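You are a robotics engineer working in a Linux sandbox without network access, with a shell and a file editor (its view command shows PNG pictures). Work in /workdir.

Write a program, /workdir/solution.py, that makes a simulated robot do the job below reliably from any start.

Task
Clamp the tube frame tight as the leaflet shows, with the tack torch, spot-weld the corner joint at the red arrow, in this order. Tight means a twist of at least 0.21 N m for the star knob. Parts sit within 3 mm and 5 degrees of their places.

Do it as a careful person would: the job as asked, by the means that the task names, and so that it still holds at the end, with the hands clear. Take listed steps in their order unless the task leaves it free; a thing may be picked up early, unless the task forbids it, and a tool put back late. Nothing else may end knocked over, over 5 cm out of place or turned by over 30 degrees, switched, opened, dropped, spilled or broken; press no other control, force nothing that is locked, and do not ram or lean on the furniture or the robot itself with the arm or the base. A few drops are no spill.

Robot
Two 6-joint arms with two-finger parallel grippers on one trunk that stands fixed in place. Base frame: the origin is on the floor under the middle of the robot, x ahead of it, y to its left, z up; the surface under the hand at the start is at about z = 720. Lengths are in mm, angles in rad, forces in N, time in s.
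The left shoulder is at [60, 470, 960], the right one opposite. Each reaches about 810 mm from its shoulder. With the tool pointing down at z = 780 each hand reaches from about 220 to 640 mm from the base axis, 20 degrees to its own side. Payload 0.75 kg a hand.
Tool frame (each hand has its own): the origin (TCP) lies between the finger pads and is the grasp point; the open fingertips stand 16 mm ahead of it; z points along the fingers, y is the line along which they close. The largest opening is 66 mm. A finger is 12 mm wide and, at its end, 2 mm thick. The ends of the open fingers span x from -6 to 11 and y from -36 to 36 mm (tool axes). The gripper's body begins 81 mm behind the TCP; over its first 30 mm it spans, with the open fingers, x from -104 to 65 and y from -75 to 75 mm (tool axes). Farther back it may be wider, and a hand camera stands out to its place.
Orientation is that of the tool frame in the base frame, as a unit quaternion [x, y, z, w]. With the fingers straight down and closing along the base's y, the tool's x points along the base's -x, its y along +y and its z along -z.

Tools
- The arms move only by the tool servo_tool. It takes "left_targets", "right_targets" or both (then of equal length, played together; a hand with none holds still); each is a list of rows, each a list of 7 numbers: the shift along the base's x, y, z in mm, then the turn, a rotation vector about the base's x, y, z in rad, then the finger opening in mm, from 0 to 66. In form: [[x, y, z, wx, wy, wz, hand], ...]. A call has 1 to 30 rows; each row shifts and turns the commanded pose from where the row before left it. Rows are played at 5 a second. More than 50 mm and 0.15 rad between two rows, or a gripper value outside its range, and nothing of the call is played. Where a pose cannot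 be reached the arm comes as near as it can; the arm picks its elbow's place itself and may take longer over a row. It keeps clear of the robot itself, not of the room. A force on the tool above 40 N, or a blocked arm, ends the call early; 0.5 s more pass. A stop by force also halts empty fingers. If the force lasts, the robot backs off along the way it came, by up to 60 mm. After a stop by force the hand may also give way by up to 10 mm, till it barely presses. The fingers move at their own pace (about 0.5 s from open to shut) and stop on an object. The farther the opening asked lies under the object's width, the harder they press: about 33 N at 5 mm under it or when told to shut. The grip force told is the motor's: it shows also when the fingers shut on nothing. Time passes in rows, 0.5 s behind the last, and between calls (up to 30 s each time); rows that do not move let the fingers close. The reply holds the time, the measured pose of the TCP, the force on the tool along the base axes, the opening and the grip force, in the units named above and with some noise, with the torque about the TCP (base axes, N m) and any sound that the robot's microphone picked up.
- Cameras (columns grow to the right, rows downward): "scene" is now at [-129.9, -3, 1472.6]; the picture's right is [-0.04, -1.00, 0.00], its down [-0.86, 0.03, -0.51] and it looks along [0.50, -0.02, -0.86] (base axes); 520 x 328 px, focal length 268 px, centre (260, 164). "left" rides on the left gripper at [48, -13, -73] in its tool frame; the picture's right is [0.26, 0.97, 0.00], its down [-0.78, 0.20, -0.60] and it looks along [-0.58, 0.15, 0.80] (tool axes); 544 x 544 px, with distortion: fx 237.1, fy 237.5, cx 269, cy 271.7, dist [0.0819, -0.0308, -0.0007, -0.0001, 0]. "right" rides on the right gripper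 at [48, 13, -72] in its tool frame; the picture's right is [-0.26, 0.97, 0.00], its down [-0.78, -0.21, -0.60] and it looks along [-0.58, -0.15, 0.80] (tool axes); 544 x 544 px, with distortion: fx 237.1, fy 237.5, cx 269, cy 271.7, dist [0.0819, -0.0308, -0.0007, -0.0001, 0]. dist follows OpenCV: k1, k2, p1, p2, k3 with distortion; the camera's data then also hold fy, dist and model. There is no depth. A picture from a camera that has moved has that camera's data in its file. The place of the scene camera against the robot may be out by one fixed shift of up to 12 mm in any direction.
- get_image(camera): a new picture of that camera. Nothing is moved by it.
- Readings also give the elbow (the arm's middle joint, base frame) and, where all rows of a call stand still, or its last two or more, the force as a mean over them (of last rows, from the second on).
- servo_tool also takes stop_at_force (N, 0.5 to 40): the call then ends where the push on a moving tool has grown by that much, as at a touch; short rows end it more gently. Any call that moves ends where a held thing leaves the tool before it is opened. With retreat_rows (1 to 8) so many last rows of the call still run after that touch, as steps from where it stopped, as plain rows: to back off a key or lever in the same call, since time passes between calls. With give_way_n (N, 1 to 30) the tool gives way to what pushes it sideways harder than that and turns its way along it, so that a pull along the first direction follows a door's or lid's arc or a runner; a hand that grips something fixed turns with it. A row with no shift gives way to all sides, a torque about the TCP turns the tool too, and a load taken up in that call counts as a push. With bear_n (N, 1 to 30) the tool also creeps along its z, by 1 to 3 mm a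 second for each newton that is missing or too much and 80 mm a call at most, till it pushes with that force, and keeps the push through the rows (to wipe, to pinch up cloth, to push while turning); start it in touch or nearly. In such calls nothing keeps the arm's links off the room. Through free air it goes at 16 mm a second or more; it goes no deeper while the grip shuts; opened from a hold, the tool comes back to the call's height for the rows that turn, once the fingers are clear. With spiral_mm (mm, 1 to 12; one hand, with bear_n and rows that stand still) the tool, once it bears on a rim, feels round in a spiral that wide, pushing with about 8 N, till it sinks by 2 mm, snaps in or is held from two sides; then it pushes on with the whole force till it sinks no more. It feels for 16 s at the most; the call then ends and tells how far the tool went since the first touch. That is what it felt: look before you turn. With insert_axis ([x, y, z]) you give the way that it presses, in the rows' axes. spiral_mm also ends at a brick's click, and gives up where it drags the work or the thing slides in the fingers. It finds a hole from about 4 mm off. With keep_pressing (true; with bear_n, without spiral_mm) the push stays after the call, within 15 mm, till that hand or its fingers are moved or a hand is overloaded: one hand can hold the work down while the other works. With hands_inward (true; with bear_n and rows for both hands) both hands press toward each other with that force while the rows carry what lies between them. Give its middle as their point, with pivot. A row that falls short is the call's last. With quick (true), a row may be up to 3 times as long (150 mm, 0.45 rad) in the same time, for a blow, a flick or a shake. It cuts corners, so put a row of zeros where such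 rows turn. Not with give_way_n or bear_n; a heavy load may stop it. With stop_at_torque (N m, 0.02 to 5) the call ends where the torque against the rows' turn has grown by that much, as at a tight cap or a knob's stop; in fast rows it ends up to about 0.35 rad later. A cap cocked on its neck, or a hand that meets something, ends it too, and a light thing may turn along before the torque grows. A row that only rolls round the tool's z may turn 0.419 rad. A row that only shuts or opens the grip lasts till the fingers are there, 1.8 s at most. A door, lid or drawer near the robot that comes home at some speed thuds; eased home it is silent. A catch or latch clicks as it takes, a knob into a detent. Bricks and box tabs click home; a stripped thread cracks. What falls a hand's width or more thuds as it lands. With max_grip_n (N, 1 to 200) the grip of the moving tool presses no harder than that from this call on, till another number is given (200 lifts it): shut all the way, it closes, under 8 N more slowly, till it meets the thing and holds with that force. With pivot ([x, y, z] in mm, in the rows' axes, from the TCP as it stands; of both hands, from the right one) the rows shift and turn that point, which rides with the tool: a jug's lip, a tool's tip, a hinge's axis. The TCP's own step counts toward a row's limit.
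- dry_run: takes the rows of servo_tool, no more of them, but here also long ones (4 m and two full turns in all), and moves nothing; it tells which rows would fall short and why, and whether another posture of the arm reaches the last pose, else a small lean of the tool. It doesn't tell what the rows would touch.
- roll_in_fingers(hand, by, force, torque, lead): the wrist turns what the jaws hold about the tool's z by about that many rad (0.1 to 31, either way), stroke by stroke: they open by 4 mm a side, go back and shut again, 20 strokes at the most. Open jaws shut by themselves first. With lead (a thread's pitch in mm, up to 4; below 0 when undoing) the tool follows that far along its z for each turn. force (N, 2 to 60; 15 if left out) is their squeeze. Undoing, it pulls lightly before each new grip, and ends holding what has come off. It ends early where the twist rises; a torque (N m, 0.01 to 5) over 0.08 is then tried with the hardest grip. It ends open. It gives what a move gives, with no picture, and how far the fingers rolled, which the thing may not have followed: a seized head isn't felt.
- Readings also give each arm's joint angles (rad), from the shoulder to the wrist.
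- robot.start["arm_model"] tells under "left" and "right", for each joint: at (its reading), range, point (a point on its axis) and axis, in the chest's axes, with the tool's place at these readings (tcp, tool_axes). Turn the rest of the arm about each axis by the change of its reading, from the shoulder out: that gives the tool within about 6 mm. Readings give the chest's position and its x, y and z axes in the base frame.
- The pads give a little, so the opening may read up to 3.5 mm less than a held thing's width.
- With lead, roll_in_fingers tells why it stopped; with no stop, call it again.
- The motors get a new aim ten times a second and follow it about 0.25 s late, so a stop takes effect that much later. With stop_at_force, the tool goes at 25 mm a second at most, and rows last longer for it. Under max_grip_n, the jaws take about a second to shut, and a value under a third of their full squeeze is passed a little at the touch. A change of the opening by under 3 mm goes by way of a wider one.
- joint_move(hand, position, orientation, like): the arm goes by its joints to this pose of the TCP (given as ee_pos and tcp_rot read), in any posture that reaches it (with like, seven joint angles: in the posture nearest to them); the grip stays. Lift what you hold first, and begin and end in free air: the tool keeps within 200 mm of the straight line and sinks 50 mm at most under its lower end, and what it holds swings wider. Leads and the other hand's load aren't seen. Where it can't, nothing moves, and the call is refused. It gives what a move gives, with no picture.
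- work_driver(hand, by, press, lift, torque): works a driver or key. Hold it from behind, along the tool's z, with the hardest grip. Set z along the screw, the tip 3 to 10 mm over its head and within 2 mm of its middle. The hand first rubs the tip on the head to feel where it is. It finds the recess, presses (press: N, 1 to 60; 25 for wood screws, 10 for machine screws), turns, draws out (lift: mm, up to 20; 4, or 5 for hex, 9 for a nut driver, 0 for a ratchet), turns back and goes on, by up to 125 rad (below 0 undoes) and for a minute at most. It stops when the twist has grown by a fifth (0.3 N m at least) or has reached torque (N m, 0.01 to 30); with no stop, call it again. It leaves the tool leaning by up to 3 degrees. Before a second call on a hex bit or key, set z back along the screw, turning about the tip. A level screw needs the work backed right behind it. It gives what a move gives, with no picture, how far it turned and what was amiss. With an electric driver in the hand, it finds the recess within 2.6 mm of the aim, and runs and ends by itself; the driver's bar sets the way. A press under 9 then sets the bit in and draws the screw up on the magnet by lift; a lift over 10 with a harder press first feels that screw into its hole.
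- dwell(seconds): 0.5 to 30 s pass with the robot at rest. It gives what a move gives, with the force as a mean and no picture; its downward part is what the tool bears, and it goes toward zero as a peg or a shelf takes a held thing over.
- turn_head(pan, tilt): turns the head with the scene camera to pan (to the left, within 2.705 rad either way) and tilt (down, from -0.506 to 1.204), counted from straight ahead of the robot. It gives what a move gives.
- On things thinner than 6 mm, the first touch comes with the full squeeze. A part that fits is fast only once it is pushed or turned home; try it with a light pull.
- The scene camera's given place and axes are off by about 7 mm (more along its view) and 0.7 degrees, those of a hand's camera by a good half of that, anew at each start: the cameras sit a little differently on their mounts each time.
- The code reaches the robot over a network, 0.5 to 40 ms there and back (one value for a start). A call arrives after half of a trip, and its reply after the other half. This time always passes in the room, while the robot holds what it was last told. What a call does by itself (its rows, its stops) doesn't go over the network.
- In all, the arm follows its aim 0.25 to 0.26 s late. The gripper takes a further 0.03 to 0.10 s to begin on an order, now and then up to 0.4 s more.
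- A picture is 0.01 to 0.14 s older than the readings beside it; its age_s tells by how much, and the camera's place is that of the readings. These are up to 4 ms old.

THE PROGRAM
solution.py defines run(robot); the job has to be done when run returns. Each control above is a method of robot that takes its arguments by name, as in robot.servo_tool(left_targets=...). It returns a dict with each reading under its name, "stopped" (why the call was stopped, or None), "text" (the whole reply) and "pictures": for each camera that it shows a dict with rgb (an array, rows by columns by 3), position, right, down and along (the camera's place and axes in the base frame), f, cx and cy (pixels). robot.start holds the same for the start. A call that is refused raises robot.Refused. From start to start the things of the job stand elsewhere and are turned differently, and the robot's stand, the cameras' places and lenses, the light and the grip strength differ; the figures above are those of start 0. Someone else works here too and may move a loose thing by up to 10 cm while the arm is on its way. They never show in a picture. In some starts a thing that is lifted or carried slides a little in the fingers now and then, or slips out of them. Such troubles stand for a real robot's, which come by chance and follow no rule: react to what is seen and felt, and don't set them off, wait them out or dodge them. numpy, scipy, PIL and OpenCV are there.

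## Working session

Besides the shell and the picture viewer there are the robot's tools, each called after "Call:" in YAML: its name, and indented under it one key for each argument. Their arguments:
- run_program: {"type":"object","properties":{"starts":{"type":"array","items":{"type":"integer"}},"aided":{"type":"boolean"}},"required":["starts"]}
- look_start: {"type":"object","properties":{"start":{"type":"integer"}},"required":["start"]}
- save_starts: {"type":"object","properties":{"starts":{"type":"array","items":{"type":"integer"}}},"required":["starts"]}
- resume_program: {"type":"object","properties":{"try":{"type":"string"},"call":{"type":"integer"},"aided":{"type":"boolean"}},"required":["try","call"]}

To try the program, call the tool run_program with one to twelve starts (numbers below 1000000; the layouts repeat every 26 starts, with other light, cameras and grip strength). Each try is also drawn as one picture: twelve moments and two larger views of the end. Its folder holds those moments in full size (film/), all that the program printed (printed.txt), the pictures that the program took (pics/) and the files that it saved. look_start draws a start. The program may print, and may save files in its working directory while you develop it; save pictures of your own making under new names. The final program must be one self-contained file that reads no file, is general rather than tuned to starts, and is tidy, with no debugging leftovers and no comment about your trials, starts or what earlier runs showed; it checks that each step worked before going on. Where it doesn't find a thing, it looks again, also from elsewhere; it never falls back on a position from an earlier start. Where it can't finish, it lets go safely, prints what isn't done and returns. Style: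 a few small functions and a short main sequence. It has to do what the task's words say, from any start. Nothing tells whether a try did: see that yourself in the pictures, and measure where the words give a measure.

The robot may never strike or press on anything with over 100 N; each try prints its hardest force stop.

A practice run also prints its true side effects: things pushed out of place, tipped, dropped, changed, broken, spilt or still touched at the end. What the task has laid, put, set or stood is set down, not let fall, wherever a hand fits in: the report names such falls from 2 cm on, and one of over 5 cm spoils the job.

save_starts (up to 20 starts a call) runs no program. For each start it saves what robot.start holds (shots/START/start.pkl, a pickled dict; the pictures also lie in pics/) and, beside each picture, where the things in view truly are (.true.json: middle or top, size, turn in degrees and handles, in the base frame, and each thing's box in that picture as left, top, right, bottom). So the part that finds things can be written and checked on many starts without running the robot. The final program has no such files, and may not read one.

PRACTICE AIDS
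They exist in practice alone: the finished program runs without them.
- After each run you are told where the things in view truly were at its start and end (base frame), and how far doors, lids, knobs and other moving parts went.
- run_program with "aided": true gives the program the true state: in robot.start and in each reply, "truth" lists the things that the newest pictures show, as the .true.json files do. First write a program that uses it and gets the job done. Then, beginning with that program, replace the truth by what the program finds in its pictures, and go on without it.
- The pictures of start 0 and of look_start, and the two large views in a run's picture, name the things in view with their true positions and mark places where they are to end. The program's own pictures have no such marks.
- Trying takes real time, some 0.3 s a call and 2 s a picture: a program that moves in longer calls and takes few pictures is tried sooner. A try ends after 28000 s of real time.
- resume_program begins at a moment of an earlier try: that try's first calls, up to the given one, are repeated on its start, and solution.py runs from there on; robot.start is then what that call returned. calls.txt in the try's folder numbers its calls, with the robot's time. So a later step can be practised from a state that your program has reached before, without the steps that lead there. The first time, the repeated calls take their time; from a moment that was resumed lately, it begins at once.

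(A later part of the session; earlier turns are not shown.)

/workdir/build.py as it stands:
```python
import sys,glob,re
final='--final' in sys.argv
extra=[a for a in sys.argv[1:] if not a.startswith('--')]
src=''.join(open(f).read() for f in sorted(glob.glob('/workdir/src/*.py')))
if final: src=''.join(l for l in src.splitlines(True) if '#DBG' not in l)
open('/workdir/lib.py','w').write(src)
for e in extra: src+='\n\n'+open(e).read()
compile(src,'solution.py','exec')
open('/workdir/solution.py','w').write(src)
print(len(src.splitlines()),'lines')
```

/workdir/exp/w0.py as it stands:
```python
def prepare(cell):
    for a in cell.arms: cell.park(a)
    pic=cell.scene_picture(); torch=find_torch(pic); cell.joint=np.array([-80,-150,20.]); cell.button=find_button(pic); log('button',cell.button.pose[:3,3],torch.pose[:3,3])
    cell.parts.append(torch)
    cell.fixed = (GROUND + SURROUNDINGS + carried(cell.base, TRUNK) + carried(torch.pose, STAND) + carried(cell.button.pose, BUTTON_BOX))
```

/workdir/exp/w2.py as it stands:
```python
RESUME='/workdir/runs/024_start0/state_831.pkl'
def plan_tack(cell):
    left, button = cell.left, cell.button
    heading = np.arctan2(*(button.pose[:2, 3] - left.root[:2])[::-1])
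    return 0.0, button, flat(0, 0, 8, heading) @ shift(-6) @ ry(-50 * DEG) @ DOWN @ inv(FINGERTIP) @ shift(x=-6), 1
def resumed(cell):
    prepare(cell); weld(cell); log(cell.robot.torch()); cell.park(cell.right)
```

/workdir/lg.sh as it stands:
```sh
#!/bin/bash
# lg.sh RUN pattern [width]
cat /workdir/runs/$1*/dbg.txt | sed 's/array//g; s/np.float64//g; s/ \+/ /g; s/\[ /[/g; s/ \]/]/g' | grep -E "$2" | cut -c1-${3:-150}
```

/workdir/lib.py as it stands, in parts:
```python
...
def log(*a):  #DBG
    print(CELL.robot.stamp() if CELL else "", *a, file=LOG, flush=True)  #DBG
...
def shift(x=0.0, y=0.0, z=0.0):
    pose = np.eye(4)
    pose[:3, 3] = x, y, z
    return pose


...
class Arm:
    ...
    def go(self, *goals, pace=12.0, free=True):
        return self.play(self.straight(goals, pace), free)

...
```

Call:
resume_program:
  try: "024_start0"
  call: 831
  aided: true

```text
start 0: the program ran to its end; ended at 1426 s after 8 calls; force stops 0; side effects: tack button was pressed out of turn; picture: runs/039_start0/film.png
truly, at the start (base frame, mm): long tube middle [479.0, 152.0, 730.0], turned 0.0 degrees; long tube middle [469.0, 204.0, 730.0], turned 4.0 degrees; cross tube middle [406.0, 263.0, 730.0], turned 4.0 degrees; cross tube middle [585.0, 275.0, 730.0], turned 0.0 degrees; cross tube middle [447.0, 366.0, 730.0], turned 3.0 degrees; cross tube middle [662.0, 390.0, 730.0], turned 83.0 degrees; short tube middle [334.0, -269.0, 730.0], turned 1.0 degrees; short tube middle [342.0, -353.0, 730.0], turned 107.0 degrees; short tube middle [473.0, -289.0, 730.0], turned 14.0 degrees; short tube middle [440.0, -355.0, 730.0], turned 2.0 degrees; short tube middle [663.0, -250.0, 730.0], turned 25.0 degrees; short tube middle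 [603.0, -348.0, 730.0], turned -128.0 degrees; clamp bar middle [435.0, 453.0, 725.0], turned 15.0 degrees; star knob middle [410.0, -424.0, 730.0], turned -166.0 degrees; star knob middle [384.0, -504.0, 730.0], turned 120.0 degrees; tack torch middle [497.0, -480.0, 800.0], turned 180.0 degrees
truly, at the end (base frame, mm): long tube middle [375.0, -60.0, 742.0], turned 90.0 degrees; long tube middle [555.0, -60.0, 742.0], turned -90.0 degrees; cross tube middle [464.0, -210.0, 742.0], turned -180.0 degrees; cross tube middle [465.0, 90.0, 742.0], turned 0.0 degrees; cross tube middle [465.0, -110.0, 742.0], turned -180.0 degrees; cross tube middle [466.0, -10.0, 742.0], turned 0.0 degrees; short tube middle [430.0, 41.0, 742.0], turned 90.0 degrees; short tube middle [430.0, -59.0, 742.0], turned 90.0 degrees; short tube middle [500.0, 41.0, 742.0], turned -90.0 degrees; short tube middle [430.0, -161.0, 742.0], turned 90.0 degrees; short tube middle [500.0, -161.0, 742.0], turned 90.0 degrees; short tube middle [500.0, -61.0, 742.0], turned -90.0 degrees; clamp bar middle [465.0, -59.0, 757.0], turned 90.0 degrees; star knob middle [465.0, 40.0, 772.0], turned -118.0 degrees; star knob middle [465.0, -160.0, 772.0], turned 129.0 degrees; tack torch middle [497.0, -480.0, 800.0], turned 180.0 degrees
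real 8 s
```

```bash
cd /workdir; ./lg.sh 039 'aim|push|held|off|bead|SOUND|Error|cut' 200; cat > exp/p.py <<'E'
def press(arm, touch, way):
    arm.go(touch,pace=4,free=False)
    arm.push=15; arm.go(touch,free=False); log('push',(arm.pose - touch)[:3, 3],arm.robot.torch())
    arm.push=0; arm.go(shift(z=12)@touch,pace=20)
E
python3 build.py exp/w0.py exp/w2.py exp/p.py
```

```text
[7 1421s] SOUND heard: click
[7 1421s] off 11 [-0.55 2.28 13.61] 1 [(180.0, 0, ([60., -420., 91.]))]
1672 lines
```

Call:
resume_program:
  try: "024_start0"
  call: 831
  aided: true

```text
start 0: the program ran to its end; ended at 1476 s after 44 calls; force stops 0; side effects: none; picture: runs/040_start0/film.png
truly, at the start (base frame, mm): long tube middle [479.0, 152.0, 730.0], turned 0.0 degrees; long tube middle [469.0, 204.0, 730.0], turned 4.0 degrees; cross tube middle [406.0, 263.0, 730.0], turned 4.0 degrees; cross tube middle [585.0, 275.0, 730.0], turned 0.0 degrees; cross tube middle [447.0, 366.0, 730.0], turned 3.0 degrees; cross tube middle [662.0, 390.0, 730.0], turned 83.0 degrees; short tube middle [334.0, -269.0, 730.0], turned 1.0 degrees; short tube middle [342.0, -353.0, 730.0], turned 107.0 degrees; short tube middle [473.0, -289.0, 730.0], turned 14.0 degrees; short tube middle [440.0, -355.0, 730.0], turned 2.0 degrees; short tube middle [663.0, -250.0, 730.0], turned 25.0 degrees; short tube middle [603.0, -348.0, 730.0], turned -128.0 degrees; clamp bar middle [435.0, 453.0, 725.0], turned 15.0 degrees; star knob middle [410.0, -424.0, 730.0], turned -166.0 degrees; star knob middle [384.0, -504.0, 730.0], turned 120.0 degrees; tack torch middle [497.0, -480.0, 800.0], turned 180.0 degrees
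truly, at the end (base frame, mm): long tube middle [375.0, -60.0, 742.0], turned 90.0 degrees; long tube middle [555.0, -60.0, 742.0], turned -90.0 degrees; cross tube middle [464.0, -210.0, 742.0], turned -180.0 degrees; cross tube middle [465.0, 90.0, 742.0], turned 0.0 degrees; cross tube middle [465.0, -110.0, 742.0], turned -180.0 degrees; cross tube middle [466.0, -10.0, 742.0], turned 0.0 degrees; short tube middle [430.0, 41.0, 742.0], turned 90.0 degrees; short tube middle [430.0, -59.0, 742.0], turned 90.0 degrees; short tube middle [500.0, 41.0, 742.0], turned -90.0 degrees; short tube middle [430.0, -161.0, 742.0], turned 90.0 degrees; short tube middle [500.0, -161.0, 742.0], turned 90.0 degrees; short tube middle [500.0, -61.0, 742.0], turned -90.0 degrees; clamp bar middle [465.0, -59.0, 757.0], turned 90.0 degrees; star knob middle [465.0, 40.0, 772.0], turned -118.0 degrees; star knob middle [465.0, -160.0, 772.0], turned 129.0 degrees; tack torch middle [499.0, -481.0, 800.0], turned -180.0 degrees
real 50 s
```

```bash
cd /workdir; ./lg.sh 040 'aim|push|held|off|bead|SOUND|Error|cut' 200
```

```text
[24 1443s] aim [-1.02 -1.5 -0.22]
[26 1446s] aim [-0.01 -1.54 0.17]
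[28 1448s] push [-0.54 -0.16 -2.53] [([-76.41, -151.1 , 32.06]), -6.2, (180.0, 19, ([52., -153., 142.]))]
[29 1449s] SOUND heard: click
[43 1473s] bead 0.10792317
```

```bash
cd /workdir && ls && wc -l src/*.py && cat build.py && cat src/z_main.py && cat src/i_torch.py
```

```text
__pycache__
build.py
dbg.py
exp
jigfit.py
kin.py
ld.py
lg.sh
lib.py
mont.py
pics
runs
shots
show.py
solution.py
src
start0
tmp
vis.py
  114 src/a_geometry.py
  212 src/b_vision.py
  262 src/c_parts.py
  257 src/d_arm.py
  146 src/e_plan.py
  308 src/f_cell.py
   84 src/g_fit.py
  105 src/h_knob.py
  130 src/i_torch.py
   32 src/z_main.py
 1650 total
import sys,glob,re
final='--final' in sys.argv
extra=[a for a in sys.argv[1:] if not a.startswith('--')]
src=''.join(open(f).read() for f in sorted(glob.glob('/workdir/src/*.py')))
if final: src=''.join(l for l in src.splitlines(True) if '#DBG' not in l)
open('/workdir/lib.py','w').write(src)
for e in extra: src+='\n\n'+open(e).read()
compile(src,'solution.py','exec')
open('/workdir/solution.py','w').write(src)
print(len(src.splitlines()),'lines')


# ---------------------------------------------------------------- the job

TUBE_SEATS = ([("long tube", flat(x, 0, 10, np.pi / 2)) for x in (-90, 90)]
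              + [("cross tube", flat(0, y, 10)) for y in (-150, 150, -50, 50)]
              + [("short tube", flat(x, y, 10, np.pi / 2)) for y in (100, -100, 0) for x in (35, -35)])


def job(cell):
    cell.find_station()
    cell.survey()
    for arm in cell.arms:
        cell.calibrate(arm)
    cell.survey()
    for kind, seat in TUBE_SEATS:
        cell.persist(Cell.bring, kind, seat, insert_tube)
        cell.robot.checkpoint(cell)  #DBG
    cell.persist(Cell.bring, "clamp bar", flat(0, 0, 25, np.pi / 2), insert_bar)
    cell.robot.checkpoint(cell)  #DBG
    for y in (100, -100):
        cell.persist(clamp, flat(0, y, KNOB_STARTED))
        cell.robot.checkpoint(cell)  #DBG
    cell.persist(weld)
    for arm in cell.arms:
        cell.park(arm)
    cell.robot.checkpoint(cell)  #DBG


def run(robot):
    import sys; sys.path.insert(0, "/workdir"); import dbg; return dbg.run(robot, globals())  #DBG
    job(Cell(robot))


# ---------------------------------------------------------------- the weld

TORCH_GRASP = shift(z=-13) @ DOWN @ inv(FINGERTIP)
STAND_OFF, HOLD, PUSH, TORCH_PITCH, SLACK_YAW = 12.5, 6, 28, 20 * DEG, 30 * DEG
MOUTH, TRIGGER = NOZZLE @ shift(x=-23), shift(-18, 6, -26)


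def aimed(cell, yaw):
    """The torch's pose with its nozzle at the stand-off from the joint."""
    return flat(*cell.joint, yaw) @ ry(-TORCH_PITCH) @ shift(*-apply(MOUTH, (-STAND_OFF, 0, 0)))


def plan_tack(cell):
    """How to fire the torch: by START, or by the trigger where START is too far. Gives the torch's yaw,
    the part to be pressed, the left tool's pose in that part's frame, and 1 for a push down or -1 for one up."""
    left, button = cell.left, cell.button
    for lean in range(20, 56, 5):
        heading = np.arctan2(*(button.pose[:2, 3] - left.root[:2])[::-1])
        touch = flat(0, 0, button.half[2], heading) @ ry(-lean * DEG) @ DOWN @ inv(FINGERTIP) @ shift(x=-4)
        if min(left.spare_reach(button.pose @ shift(z=z) @ touch) for z in (-5, 25)) > 6:
            return 0.0, button, touch, 1
    for yaw in np.arange(26, 57) * DEG:
        pokes = [TRIGGER @ rz(slant * DEG) @ rx(100 * DEG) @ rz(np.pi) @ inv(FINGERTIP) @ shift(z=5) for slant in range(-30, 11, 5)]
        spare, index = max((left.spare_reach(aimed(cell, yaw) @ poke, SWIVEL), i) for i, poke in enumerate(pokes))
        if spare > 50 * (1 - yaw):
            return yaw, cell.right.load, pokes[index], -1
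    raise Failed("neither START nor the trigger is within reach")


def seen_off(pic, part, sigma, boxes=(), ends="all"):
    """The shift that takes a part to where a picture shows it; None if it does not show it."""
    seen = Part(part.kind, part.pose)
    score = fit_box([pic], seen, np.r_[sigma, [1e-5] * 3], (16, 7, 3, 1.5), boxes, ends)
    log("seen", part.kind, round(float(score), 2), getattr(seen, "info", None), (seen.pose - part.pose)[:3, 3])  #DBG
    return (seen.pose - part.pose)[:3, 3] if score > 0.35 else None


def joint_views(cell, arm):
    """Pictures of the joint from a hand, each from elsewhere."""
    for aside, height, yaw, lean in ((0, 70, 0, 30), (40, 90, -15, 20), (-40, 110, 10, 10)):
        poses = [arm.view_of(cell.joint[:2], ahead, aside, height, yaw, lean) for ahead in range(-60, -300, -20)]
        for pose in [pose for pose in poses if cell.free(arm, pose, 25)][:1]:
            cell.travel(arm, pose, OPEN)
            yield cell.look(arm)


def nozzle_offset(cell):
    """By how much the nozzle, measured against the tube under it, lies off where the right arm takes it to be."""
    nozzle = Part("nozzle", cell.right.load.pose @ NOZZLE)
    tube = min(cell.parts, key=lambda part: norm(part.pose[:3, 3] - cell.joint * [0, 1, 0.5]))
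    for pic in joint_views(cell, cell.left):
        offset = seen_off(pic, nozzle, (5, 2, 3))
        level = seen_off(pic, tube, (0.1, 0.3, 2), cell.covers(tube), "none")
        if offset is not None and level is not None:
            return offset - level
    raise Again("the nozzle is not to be seen")


def has_bead(pic, joint):
    """Whether a shiny bead shows on the joint; bare tubes look the same all along their seam."""
    patch = sample(pic.grey, pic.project(grid(range(-9, 10), range(-5, 6), [-0.5]) + joint)).reshape(19, -1)
    log("bead", np.std(patch - np.median(patch, 1, keepdims=True)) / patch.mean())  #DBG
    return np.std(patch - np.median(patch, 1, keepdims=True)) > 0.035 * patch.mean()


def hold_still(arm, pose):
    """Brings the torch's mouth to where it lies in this pose, and keeps it there."""
    for attempt in range(10):
        arm.go(shift(z=7) @ pose @ inv(arm.hold), pose @ inv(arm.hold))
        arm.relax()
        miss = ((arm.load.pose - pose) @ MOUTH)[:3, 3]
        log("aim", miss)  #DBG
        if (abs(miss) < np.array([1.5, 1.5, 0.7]) * (1 + attempt / 9)).all():
            return True
    return False


def press(arm, touch, way):
    """Pushes on a key with a few newtons for a good second, and lets go."""
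    rows = arm.rows_along(arm.straight([touch], 4))
    for arm.push in way * PUSH * np.r_[0.4, 0.7, [1] * HOLD, 0]:
        rows += arm.rows_to(arm.target)
    arm.send(rows + arm.rows_along(arm.straight([shift(z=12 * way) @ touch], 8)))
    log("off", len(rows), (arm.pose - touch)[:3, 3], arm.reply["text"].count("click"), arm.robot.torch())  #DBG


def key_offset(pic, key):
    """By how much START or the torch's handle lies off where it is taken to be; None if it does not show."""
    if key.kind == "tack torch":
        return seen_off(pic, key, (4, 3, 4))
    seen = find_button(pic)
    log("button", seen and (seen.pose - key.pose)[:3, 3])  #DBG
    return seen and (seen.pose - key.pose)[:3, 3]


def fire(cell):
    """Aims the held torch at the joint and presses its key with the left hand."""
    left, right = cell.arms
    yaw, key, touch, way = plan_tack(cell)
    log("TACK", yaw / DEG, key.kind)  #DBG
    above = shift(z=30) @ aimed(cell, min(yaw, SLACK_YAW))
    cell.travel(right, above @ inv(right.hold))
    cell.steer(right, shift(z=12) @ aimed(cell, yaw), (2.5, 2.5, 2.5))
    goal = shift(*-nozzle_offset(cell)) @ aimed(cell, yaw)
    touch = (key.pose if key is cell.button else goal) @ touch
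    away = shift(z=12 * way) @ shift(*-45 * touch[:3, 2])
    cell.travel(left, away @ touch, 0)
    offset = key_offset(cell.look(left), key)
    if offset is not None:
        touch = shift(*offset) @ touch
        if left.settle(shift(z=12 * way) @ touch, (2.5, 2.5, 2.5)) and hold_still(right, goal):
            press(left, touch, way)
    left.go(away @ touch)
    right.go(above @ inv(right.hold))
    left.go(away @ away @ touch)
    cell.park(left)


def weld(cell):
    """Takes the torch, tacks the joint, puts the torch back in its stand and looks for the bead."""
    torch = next(part for part in cell.parts if part.kind == "tack torch")
    cell.right.base = cell.right.fitted_base
    stop = Stop(0, torch.pose @ TORCH_GRASP, np.array([0, 0, 45.0]), 50)
    cell.take(Leg(cell.right, TORCH_GRASP, stop, None, 0), torch)
    fire(cell)
    cell.put_back(cell.right)
    if not has_bead(cell.view(cell.joint[:2]), cell.joint):
        raise Again("no bead shows on the joint")
```

```bash
cd /workdir && cat src/a_geometry.py src/b_vision.py
```

```text
"""Builds the tube frame in its jig, clamps it and tacks the marked corner.

Lengths are in mm. The world frame is the jig's: its origin is the middle of the
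plate's top, x points away from the robot, y to the left and z up. Each arm is
calibrated against the jig's blue blocks through its own hand camera.
"""
import itertools

import cv2
import numpy as np
from scipy.optimize import least_squares
from scipy.spatial.transform import Rotation

BENCH_HEIGHT, TABLE = 720.0, -12.0
DEG = np.pi / 180
DOWN = np.diag([-1.0, 1.0, -1.0, 1.0])


def log(*a):  #DBG
    print(CELL.robot.stamp() if CELL else "", *a, file=LOG, flush=True)  #DBG
CELL, LOG = None, None  #DBG
np.set_printoptions(precision=2, suppress=True, linewidth=200)  #DBG
class Failed(Exception):
    """A step that could not be done."""


    """Something is not as expected: look, and try the step again."""


# ---------------------------------------------------------------- poses

def shift(x=0.0, y=0.0, z=0.0):
    pose = np.eye(4)
    pose[:3, 3] = x, y, z
    return pose


def twist(v):
    """Pose of a shift v[:3] and a rotation vector v[3:]; also of a stack of them."""
    v = np.array(v, float)
    pose = np.zeros(v.shape[:-1] + (4, 4))
    pose[..., :3, :3] = Rotation.from_rotvec(v[..., 3:]).as_matrix()
    pose[..., :3, 3] = v[..., :3]
    pose[..., 3, 3] = 1
    return pose


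def untwist(pose):
    return np.r_[pose[:3, 3], Rotation.from_matrix(pose[:3, :3]).as_rotvec()]


def turn(axis, angle):
    pose, i, j = np.eye(4), (axis + 1) % 3, (axis + 2) % 3
    pose[i, i] = pose[j, j] = np.cos(angle)
    pose[j, i], pose[i, j] = np.sin(angle), -np.sin(angle)
    return pose


def rx(angle):
    return turn(0, angle)


def ry(angle):
    return turn(1, angle)


def rz(angle):
    return turn(2, angle)


def flat(x, y, z, yaw=0.0):
    return shift(x, y, z) @ rz(yaw)


def frame(origin, *axes):
    pose = shift(*origin)
    pose[:3, :3] = Rotation.from_matrix(np.array(axes).T).as_matrix()
    return pose


def apply(pose, points):
    """Points carried by a pose; a stack of poses gives a stack of point sets."""
    moved = np.asarray(points, float) @ np.swapaxes(pose[..., :3, :3], -1, -2)
    return moved + (pose[:3, 3] if pose.ndim == 2 else pose[:, None, :3, 3])


def yaw_of(pose):
    return np.arctan2(pose[1, 0], pose[0, 0])


def wrap(angle, period=2 * np.pi):
    return (angle + period / 2) % period - period / 2


def circle(count):
    angles = np.arange(count) * 2 * np.pi / count
    return np.stack([np.cos(angles), np.sin(angles)], 1)


def grid(*axes):
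    return np.stack(np.meshgrid(*axes, indexing="ij"), -1).reshape(-1, len(axes)).astype(float)


def span(x0, x1, y0, y1, z0, z1):
    """The box between these bounds: its pose and half size."""
    return shift((x0 + x1) / 2, (y0 + y1) / 2, (z0 + z1) / 2), np.array([x1 - x0, y1 - y0, z1 - z0]) / 2


def carried(pose, boxes):
    return [(pose @ inner, half) for inner, half in boxes]


inv, norm = np.linalg.inv, np.linalg.norm


# ---------------------------------------------------------------- pictures

class Picture:
    """A picture with its lens. `read` is the camera's pose as the robot reads it,
    `pose` the best estimate of it in the world, `hidden` what the fingers cover."""

    def __init__(self, data):
        self.rgb = data["rgb"].astype(np.float32)
        self.grey = self.rgb.mean(2)
        self.read = frame(*(data[key] for key in ("position", "right", "down", "along")))
        self.focal = np.array([data["f"], data.get("fy", data["f"])])
        self.centre = np.array([data["cx"], data["cy"]])
        self.lens = data.get("dist", np.zeros(5))
        self.pose = self.read
        self.hidden = np.zeros(self.grey.shape, np.float32)

    def distort(self, xy):
        k1, k2, p1, p2, k3 = self.lens
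        x, y = xy[..., 0], xy[..., 1]
        r2 = np.minimum(x * x + y * y, 3.0)
        gain = 1 + r2 * (k1 + r2 * (k2 + r2 * k3))
        return np.stack([x * gain + 2 * p1 * x * y + p2 * (r2 + 2 * x * x),
                         y * gain + p1 * (r2 + 2 * y * y) + 2 * p2 * x * y], -1)

    def pixels(self, points):
        """Pixels of points given in the camera's frame."""
        xy = np.clip(points[..., :2] / np.maximum(points[..., 2:], 0.1), -4, 4)
        return self.distort(xy) * self.focal + self.centre

    def project(self, points):
        return self.pixels(apply(inv(self.pose), points))

    def rays(self, pixels):
        """World directions in which pixels look."""
        xy = seen = (np.asarray(pixels, float) - self.centre) / self.focal
        for _ in range(10):
            xy = xy + seen - self.distort(xy)
        rays = np.concatenate([xy, np.ones_like(xy[..., :1])], -1) @ self.pose[:3, :3].T
        return rays / norm(rays, axis=-1, keepdims=True)

    def on_plane(self, pixels, z):
        rays = self.rays(pixels)
        return self.pose[:3, 3] + rays * (z - self.pose[2, 3]) / np.minimum(rays[..., 2:], -1e-3)

    def shows(self, pixels):
        return sample(self.hidden, pixels, outside=1.0) < 0.01

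    def blueness(self):
        red, _, blue = cv2.split(cv2.GaussianBlur(self.rgb, (0, 0), 0.6))
        return (blue - red) / (blue + red + 12)


def sample(image, pixels, outside=0.0):
    """Values of an image at any array of pixels."""
    at = np.asarray(pixels, np.float32).reshape(-1, 2)
    padded = np.resize(at, (len(at) // 1000 + 1, 1000, 2)) if len(at) else np.zeros((1, 1, 2), np.float32)
    values = cv2.remap(image, padded, None, cv2.INTER_LINEAR, borderValue=(outside,) * 3)
    return values.reshape(-1, *image.shape[2:])[:len(at)].reshape(np.shape(pixels)[:-1] + image.shape[2:])


def blobs(mask, least):
    """Pixel coordinates of each connected patch of at least that many pixels."""
    count, labels, stats, _ = cv2.connectedComponentsWithStats(mask.astype(np.uint8), connectivity=4)
    return [np.argwhere(labels == i)[:, ::-1] for i in range(1, count) if stats[i, cv2.CC_STAT_AREA] >= least]


def outline(corners, spacing, margin=1.5):
    """Samples along a level, counter-clockwise polygon: point, direction, outward normal."""
    corners, rows = np.array(corners, float), []
    for a, b in zip(corners, np.roll(corners, -1, 0)):
        length = norm(b - a)
        along = (b - a) / length
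        for s in np.linspace(margin, length - margin, max(int(length / spacing) + 1, 8 if length > 18 else 3)):
            rows.append([a + s * along, along, np.cross(along, [0, 0, 1])])
    return np.array(rows)


def rectangle(x0, x1, y0, y1, z):
    return [(x0, y0, z), (x1, y0, z), (x1, y1, z), (x0, y1, z)]


def edge_pixels(pic, view, edges):
    """Pixels and outward pixel normals of edge samples; `view` is their frame seen from the camera."""
    at = pic.pixels(apply(view, edges[:, 0]))
    along = pic.pixels(apply(view, edges[:, 0] + 0.1 * edges[:, 1])) - at
    out = pic.pixels(apply(view, edges[:, 0] + 0.1 * edges[:, 2])) - at
    normal = along[..., ::-1] * [1, -1] / (norm(along, axis=-1, keepdims=True) + 1e-9)
    return at, normal * np.sign((normal * out).sum(-1, keepdims=True))


def find_steps(field, at, normal, reach):
    """Place and height of the field's best rise within `reach` pixels along each normal."""
    offsets = np.arange(-reach - 1, reach + 1.01, 0.25)
    profile = sample(field, at[:, None] + offsets[:, None] * normal[:, None])
    rise, offsets = profile[:, 6:] - profile[:, :-6], offsets[3:-3]
    best = np.argmax((rise * (1 - 0.4 * (offsets / reach) ** 2))[:, 1:-1], 1) + 1
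    near = abs(np.arange(len(offsets)) - best[:, None]) <= 6
    height = (rise * near).max(1)
    weight = np.maximum(rise - 0.6 * height[:, None], 0) * near + 1e-9 * near
    return at + ((weight * offsets).sum(1) / weight.sum(1))[:, None] * normal, height


def solve(errors, x, sigma, scale):
    """Robust least squares with a prior of zero +- sigma; gives the solution and its spread."""
    for _ in range(5):
        error = errors(x)
        slope = np.stack([(errors(x + 0.001 * step) - error) / 0.001 for step in np.diag(sigma)], 1)
        weighted = slope.T / (scale ** 2 + error ** 2) / 4
        spread = inv(weighted @ slope + np.eye(len(x)))
        x = x - sigma * (spread @ (weighted @ error + x / sigma))
    return x, spread * np.outer(sigma, sigma)


def behind(eye, points, boxes):
    """Which points are covered from `eye` by one of the boxes (pose, half size)."""
    covered = np.zeros(len(points), bool)
    for pose, half in boxes:
        start = apply(inv(pose), eye)
        ray = apply(inv(pose), points) - start + 1e-9
        a, b = (-half - start) / ray, (half - start) / ray
        enter, leave = np.minimum(a, b).max(1), np.maximum(a, b).min(1)
        covered |= (enter < leave) & (leave > 0) & (enter < 1 - 2.5 / norm(ray, axis=1))
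    return covered


# ---------------------------------------------------------------- the jig

BLOCK_TOP, BLOCK_WALL, CHAMFER = 7.8, 5.5, 2.3
BLOCKS = [(x0, x1, y - 39.65, y + 39.65)
          for x0, x1 in ((-79.65, -45.35), (-24.65, 24.65), (45.35, 79.65)) for y in (-100, 0, 100)]
BLOCKS += [(*sorted((sx * x0, sx * x1)), *sorted((sy * y0, sy * y1))) for sx in (-1, 1) for sy in (-1, 1)
           for x0, x1, y0, y1 in ((100.35, 113.45, 60.4, 119.6), (60.3, 99.6, 160.35, 173.5))]
BLOCK_CENTRES = np.array([((x0 + x1) / 2, (y0 + y1) / 2, BLOCK_WALL) for x0, x1, y0, y1 in BLOCKS])
BLOCK_AREAS = np.array([(x1 - x0 + 3) * (y1 - y0 + 3) for x0, x1, y0, y1 in BLOCKS])


def block_edges():
    """Samples on the blocks' level edges: point, direction, and the normals of both faces."""
    up, rows = np.array([0, 0, 1.0]), []
    for x0, x1, y0, y1 in BLOCKS:
        for z, inset, faces in ((0, 0, (-9, 0)), (BLOCK_WALL, 0, (0, 1)), (BLOCK_TOP, CHAMFER, (1, 9))):
            for point, along, out in outline(rectangle(x0 + inset, x1 - inset, y0 + inset, y1 - inset, z), 5, 2.5):
                a, b = (np.sign(k) * up if abs(k) > 1 else out + k * up for k in faces)
                rows.append([point, along, a + b, a, b])
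    return np.array(rows)


BLOCK_EDGES = block_edges()


def match_blocks(pic, sigma):
    """Moves the picture's pose so that its blue patches fall on the blocks, if enough of them do."""
    patches = [p for p in blobs(pic.blueness() > 0.12, 12) if pic.shows(p + [[[3, 3]], [[-3, -3]]]).all()]
    shapes = [cv2.minAreaRect(pic.on_plane(p, BLOCK_WALL)[:, :2].astype(np.float32)) for p in patches]
    if len(shapes) < 6:
        return False
    centres, areas = np.array([(*s[0], BLOCK_WALL) for s in shapes]), np.array([np.prod(s[1]) + 1 for s in shapes])
    alike = abs(np.log(areas[:, None] / BLOCK_AREAS)) < 0.75
    pixels = pic.project(centres)

    def pairs(points, limit):
        gaps = np.where(alike, norm(points[:, None] - BLOCK_CENTRES, axis=2), 1e3)
        return gaps.argmin(1), np.maximum(1 - (gaps.min(1) / limit) ** 2, 0)

    guesses = [shift(*BLOCK_CENTRES[j]) @ rz(yaw) @ shift(*-centres[i])
               for i, j in np.argwhere(alike) for yaw in np.arange(-24, 25, 4) * DEG]
    if not guesses:
        return False
    pic.pose = max(guesses, key=lambda guess: pairs(apply(guess, centres), 24)[1].sum()) @ pic.pose
    for limit in (24, 15, 10):
        block, good = pairs(pic.on_plane(pixels, BLOCK_WALL), limit)
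        if (good > 0).sum() < 6:
            return False
        points, targets, start = BLOCK_CENTRES[block[good > 0]], pixels[good > 0], pic.pose
        x, _ = solve(lambda x: (pic.pixels(apply(inv(start @ twist(x)), points)) - targets).ravel(),
                     np.zeros(6), sigma, 1.0)
        pic.pose = start @ twist(x)
    return True


def track_jig(pic, sigma, boxes=(), reaches=(8, 4, 2)):
    """Refines the picture's pose on the blocks' outlines. Gives its spread, or None if they don't fit."""
    start, x, blue = pic.pose, np.zeros(6), pic.blueness()
    if (blue > 0.15).sum() < 100:
        return None
    field = pic.rgb[..., 0] - pic.rgb[..., 2] * np.median((pic.rgb[..., 0] / (pic.rgb[..., 2] + 1))[blue > 0.15])
    eye = start[:3, 3]
    facing = np.einsum("nfk,nk->nf", BLOCK_EDGES[:, 3:], eye - BLOCK_EDGES[:, 0]) > 0
    edges = BLOCK_EDGES[facing[:, 0] != facing[:, 1]]
    blocks = [(shift(*c[:2], 0), np.array([(x1 - x0) / 2 - 1, (y1 - y0) / 2 - 1, BLOCK_WALL + 1]))
              for c, (x0, x1, y0, y1) in zip(BLOCK_CENTRES, BLOCKS)]
    edges = edges[~behind(eye, edges[:, 0], [*((pose, half + 1) for pose, half in boxes), *blocks])]
    for reach in reaches:
        at, normal = edge_pixels(pic, inv(start @ twist(x)), edges)
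        found, height = find_steps(field, at, normal, reach)
        shown = pic.shows(at + 3 * normal) & pic.shows(at - 3 * normal)
        use = shown & (height > 5) & (sample(blue, found - 2 * normal) > 0.1) & (sample(blue, found + 2 * normal) < 0.06)
        if use.sum() < 30:
            return None

        def errors(x):
            return ((pic.pixels(apply(inv(start @ twist(x)), edges[use, 0])) - found[use]) * normal[use]).sum(1)

        x, spread = solve(errors, x, sigma, reach / 6)
    share = (abs(errors(x)) < 0.7).sum() / shown.sum()
    pic.info = (int(shown.sum()), int(use.sum()), round(share, 2), round(float(np.median(abs(errors(x)))), 2))  #DBG
    if share < 0.35:
        return None
    pic.pose = start @ twist(x)
    return spread
```

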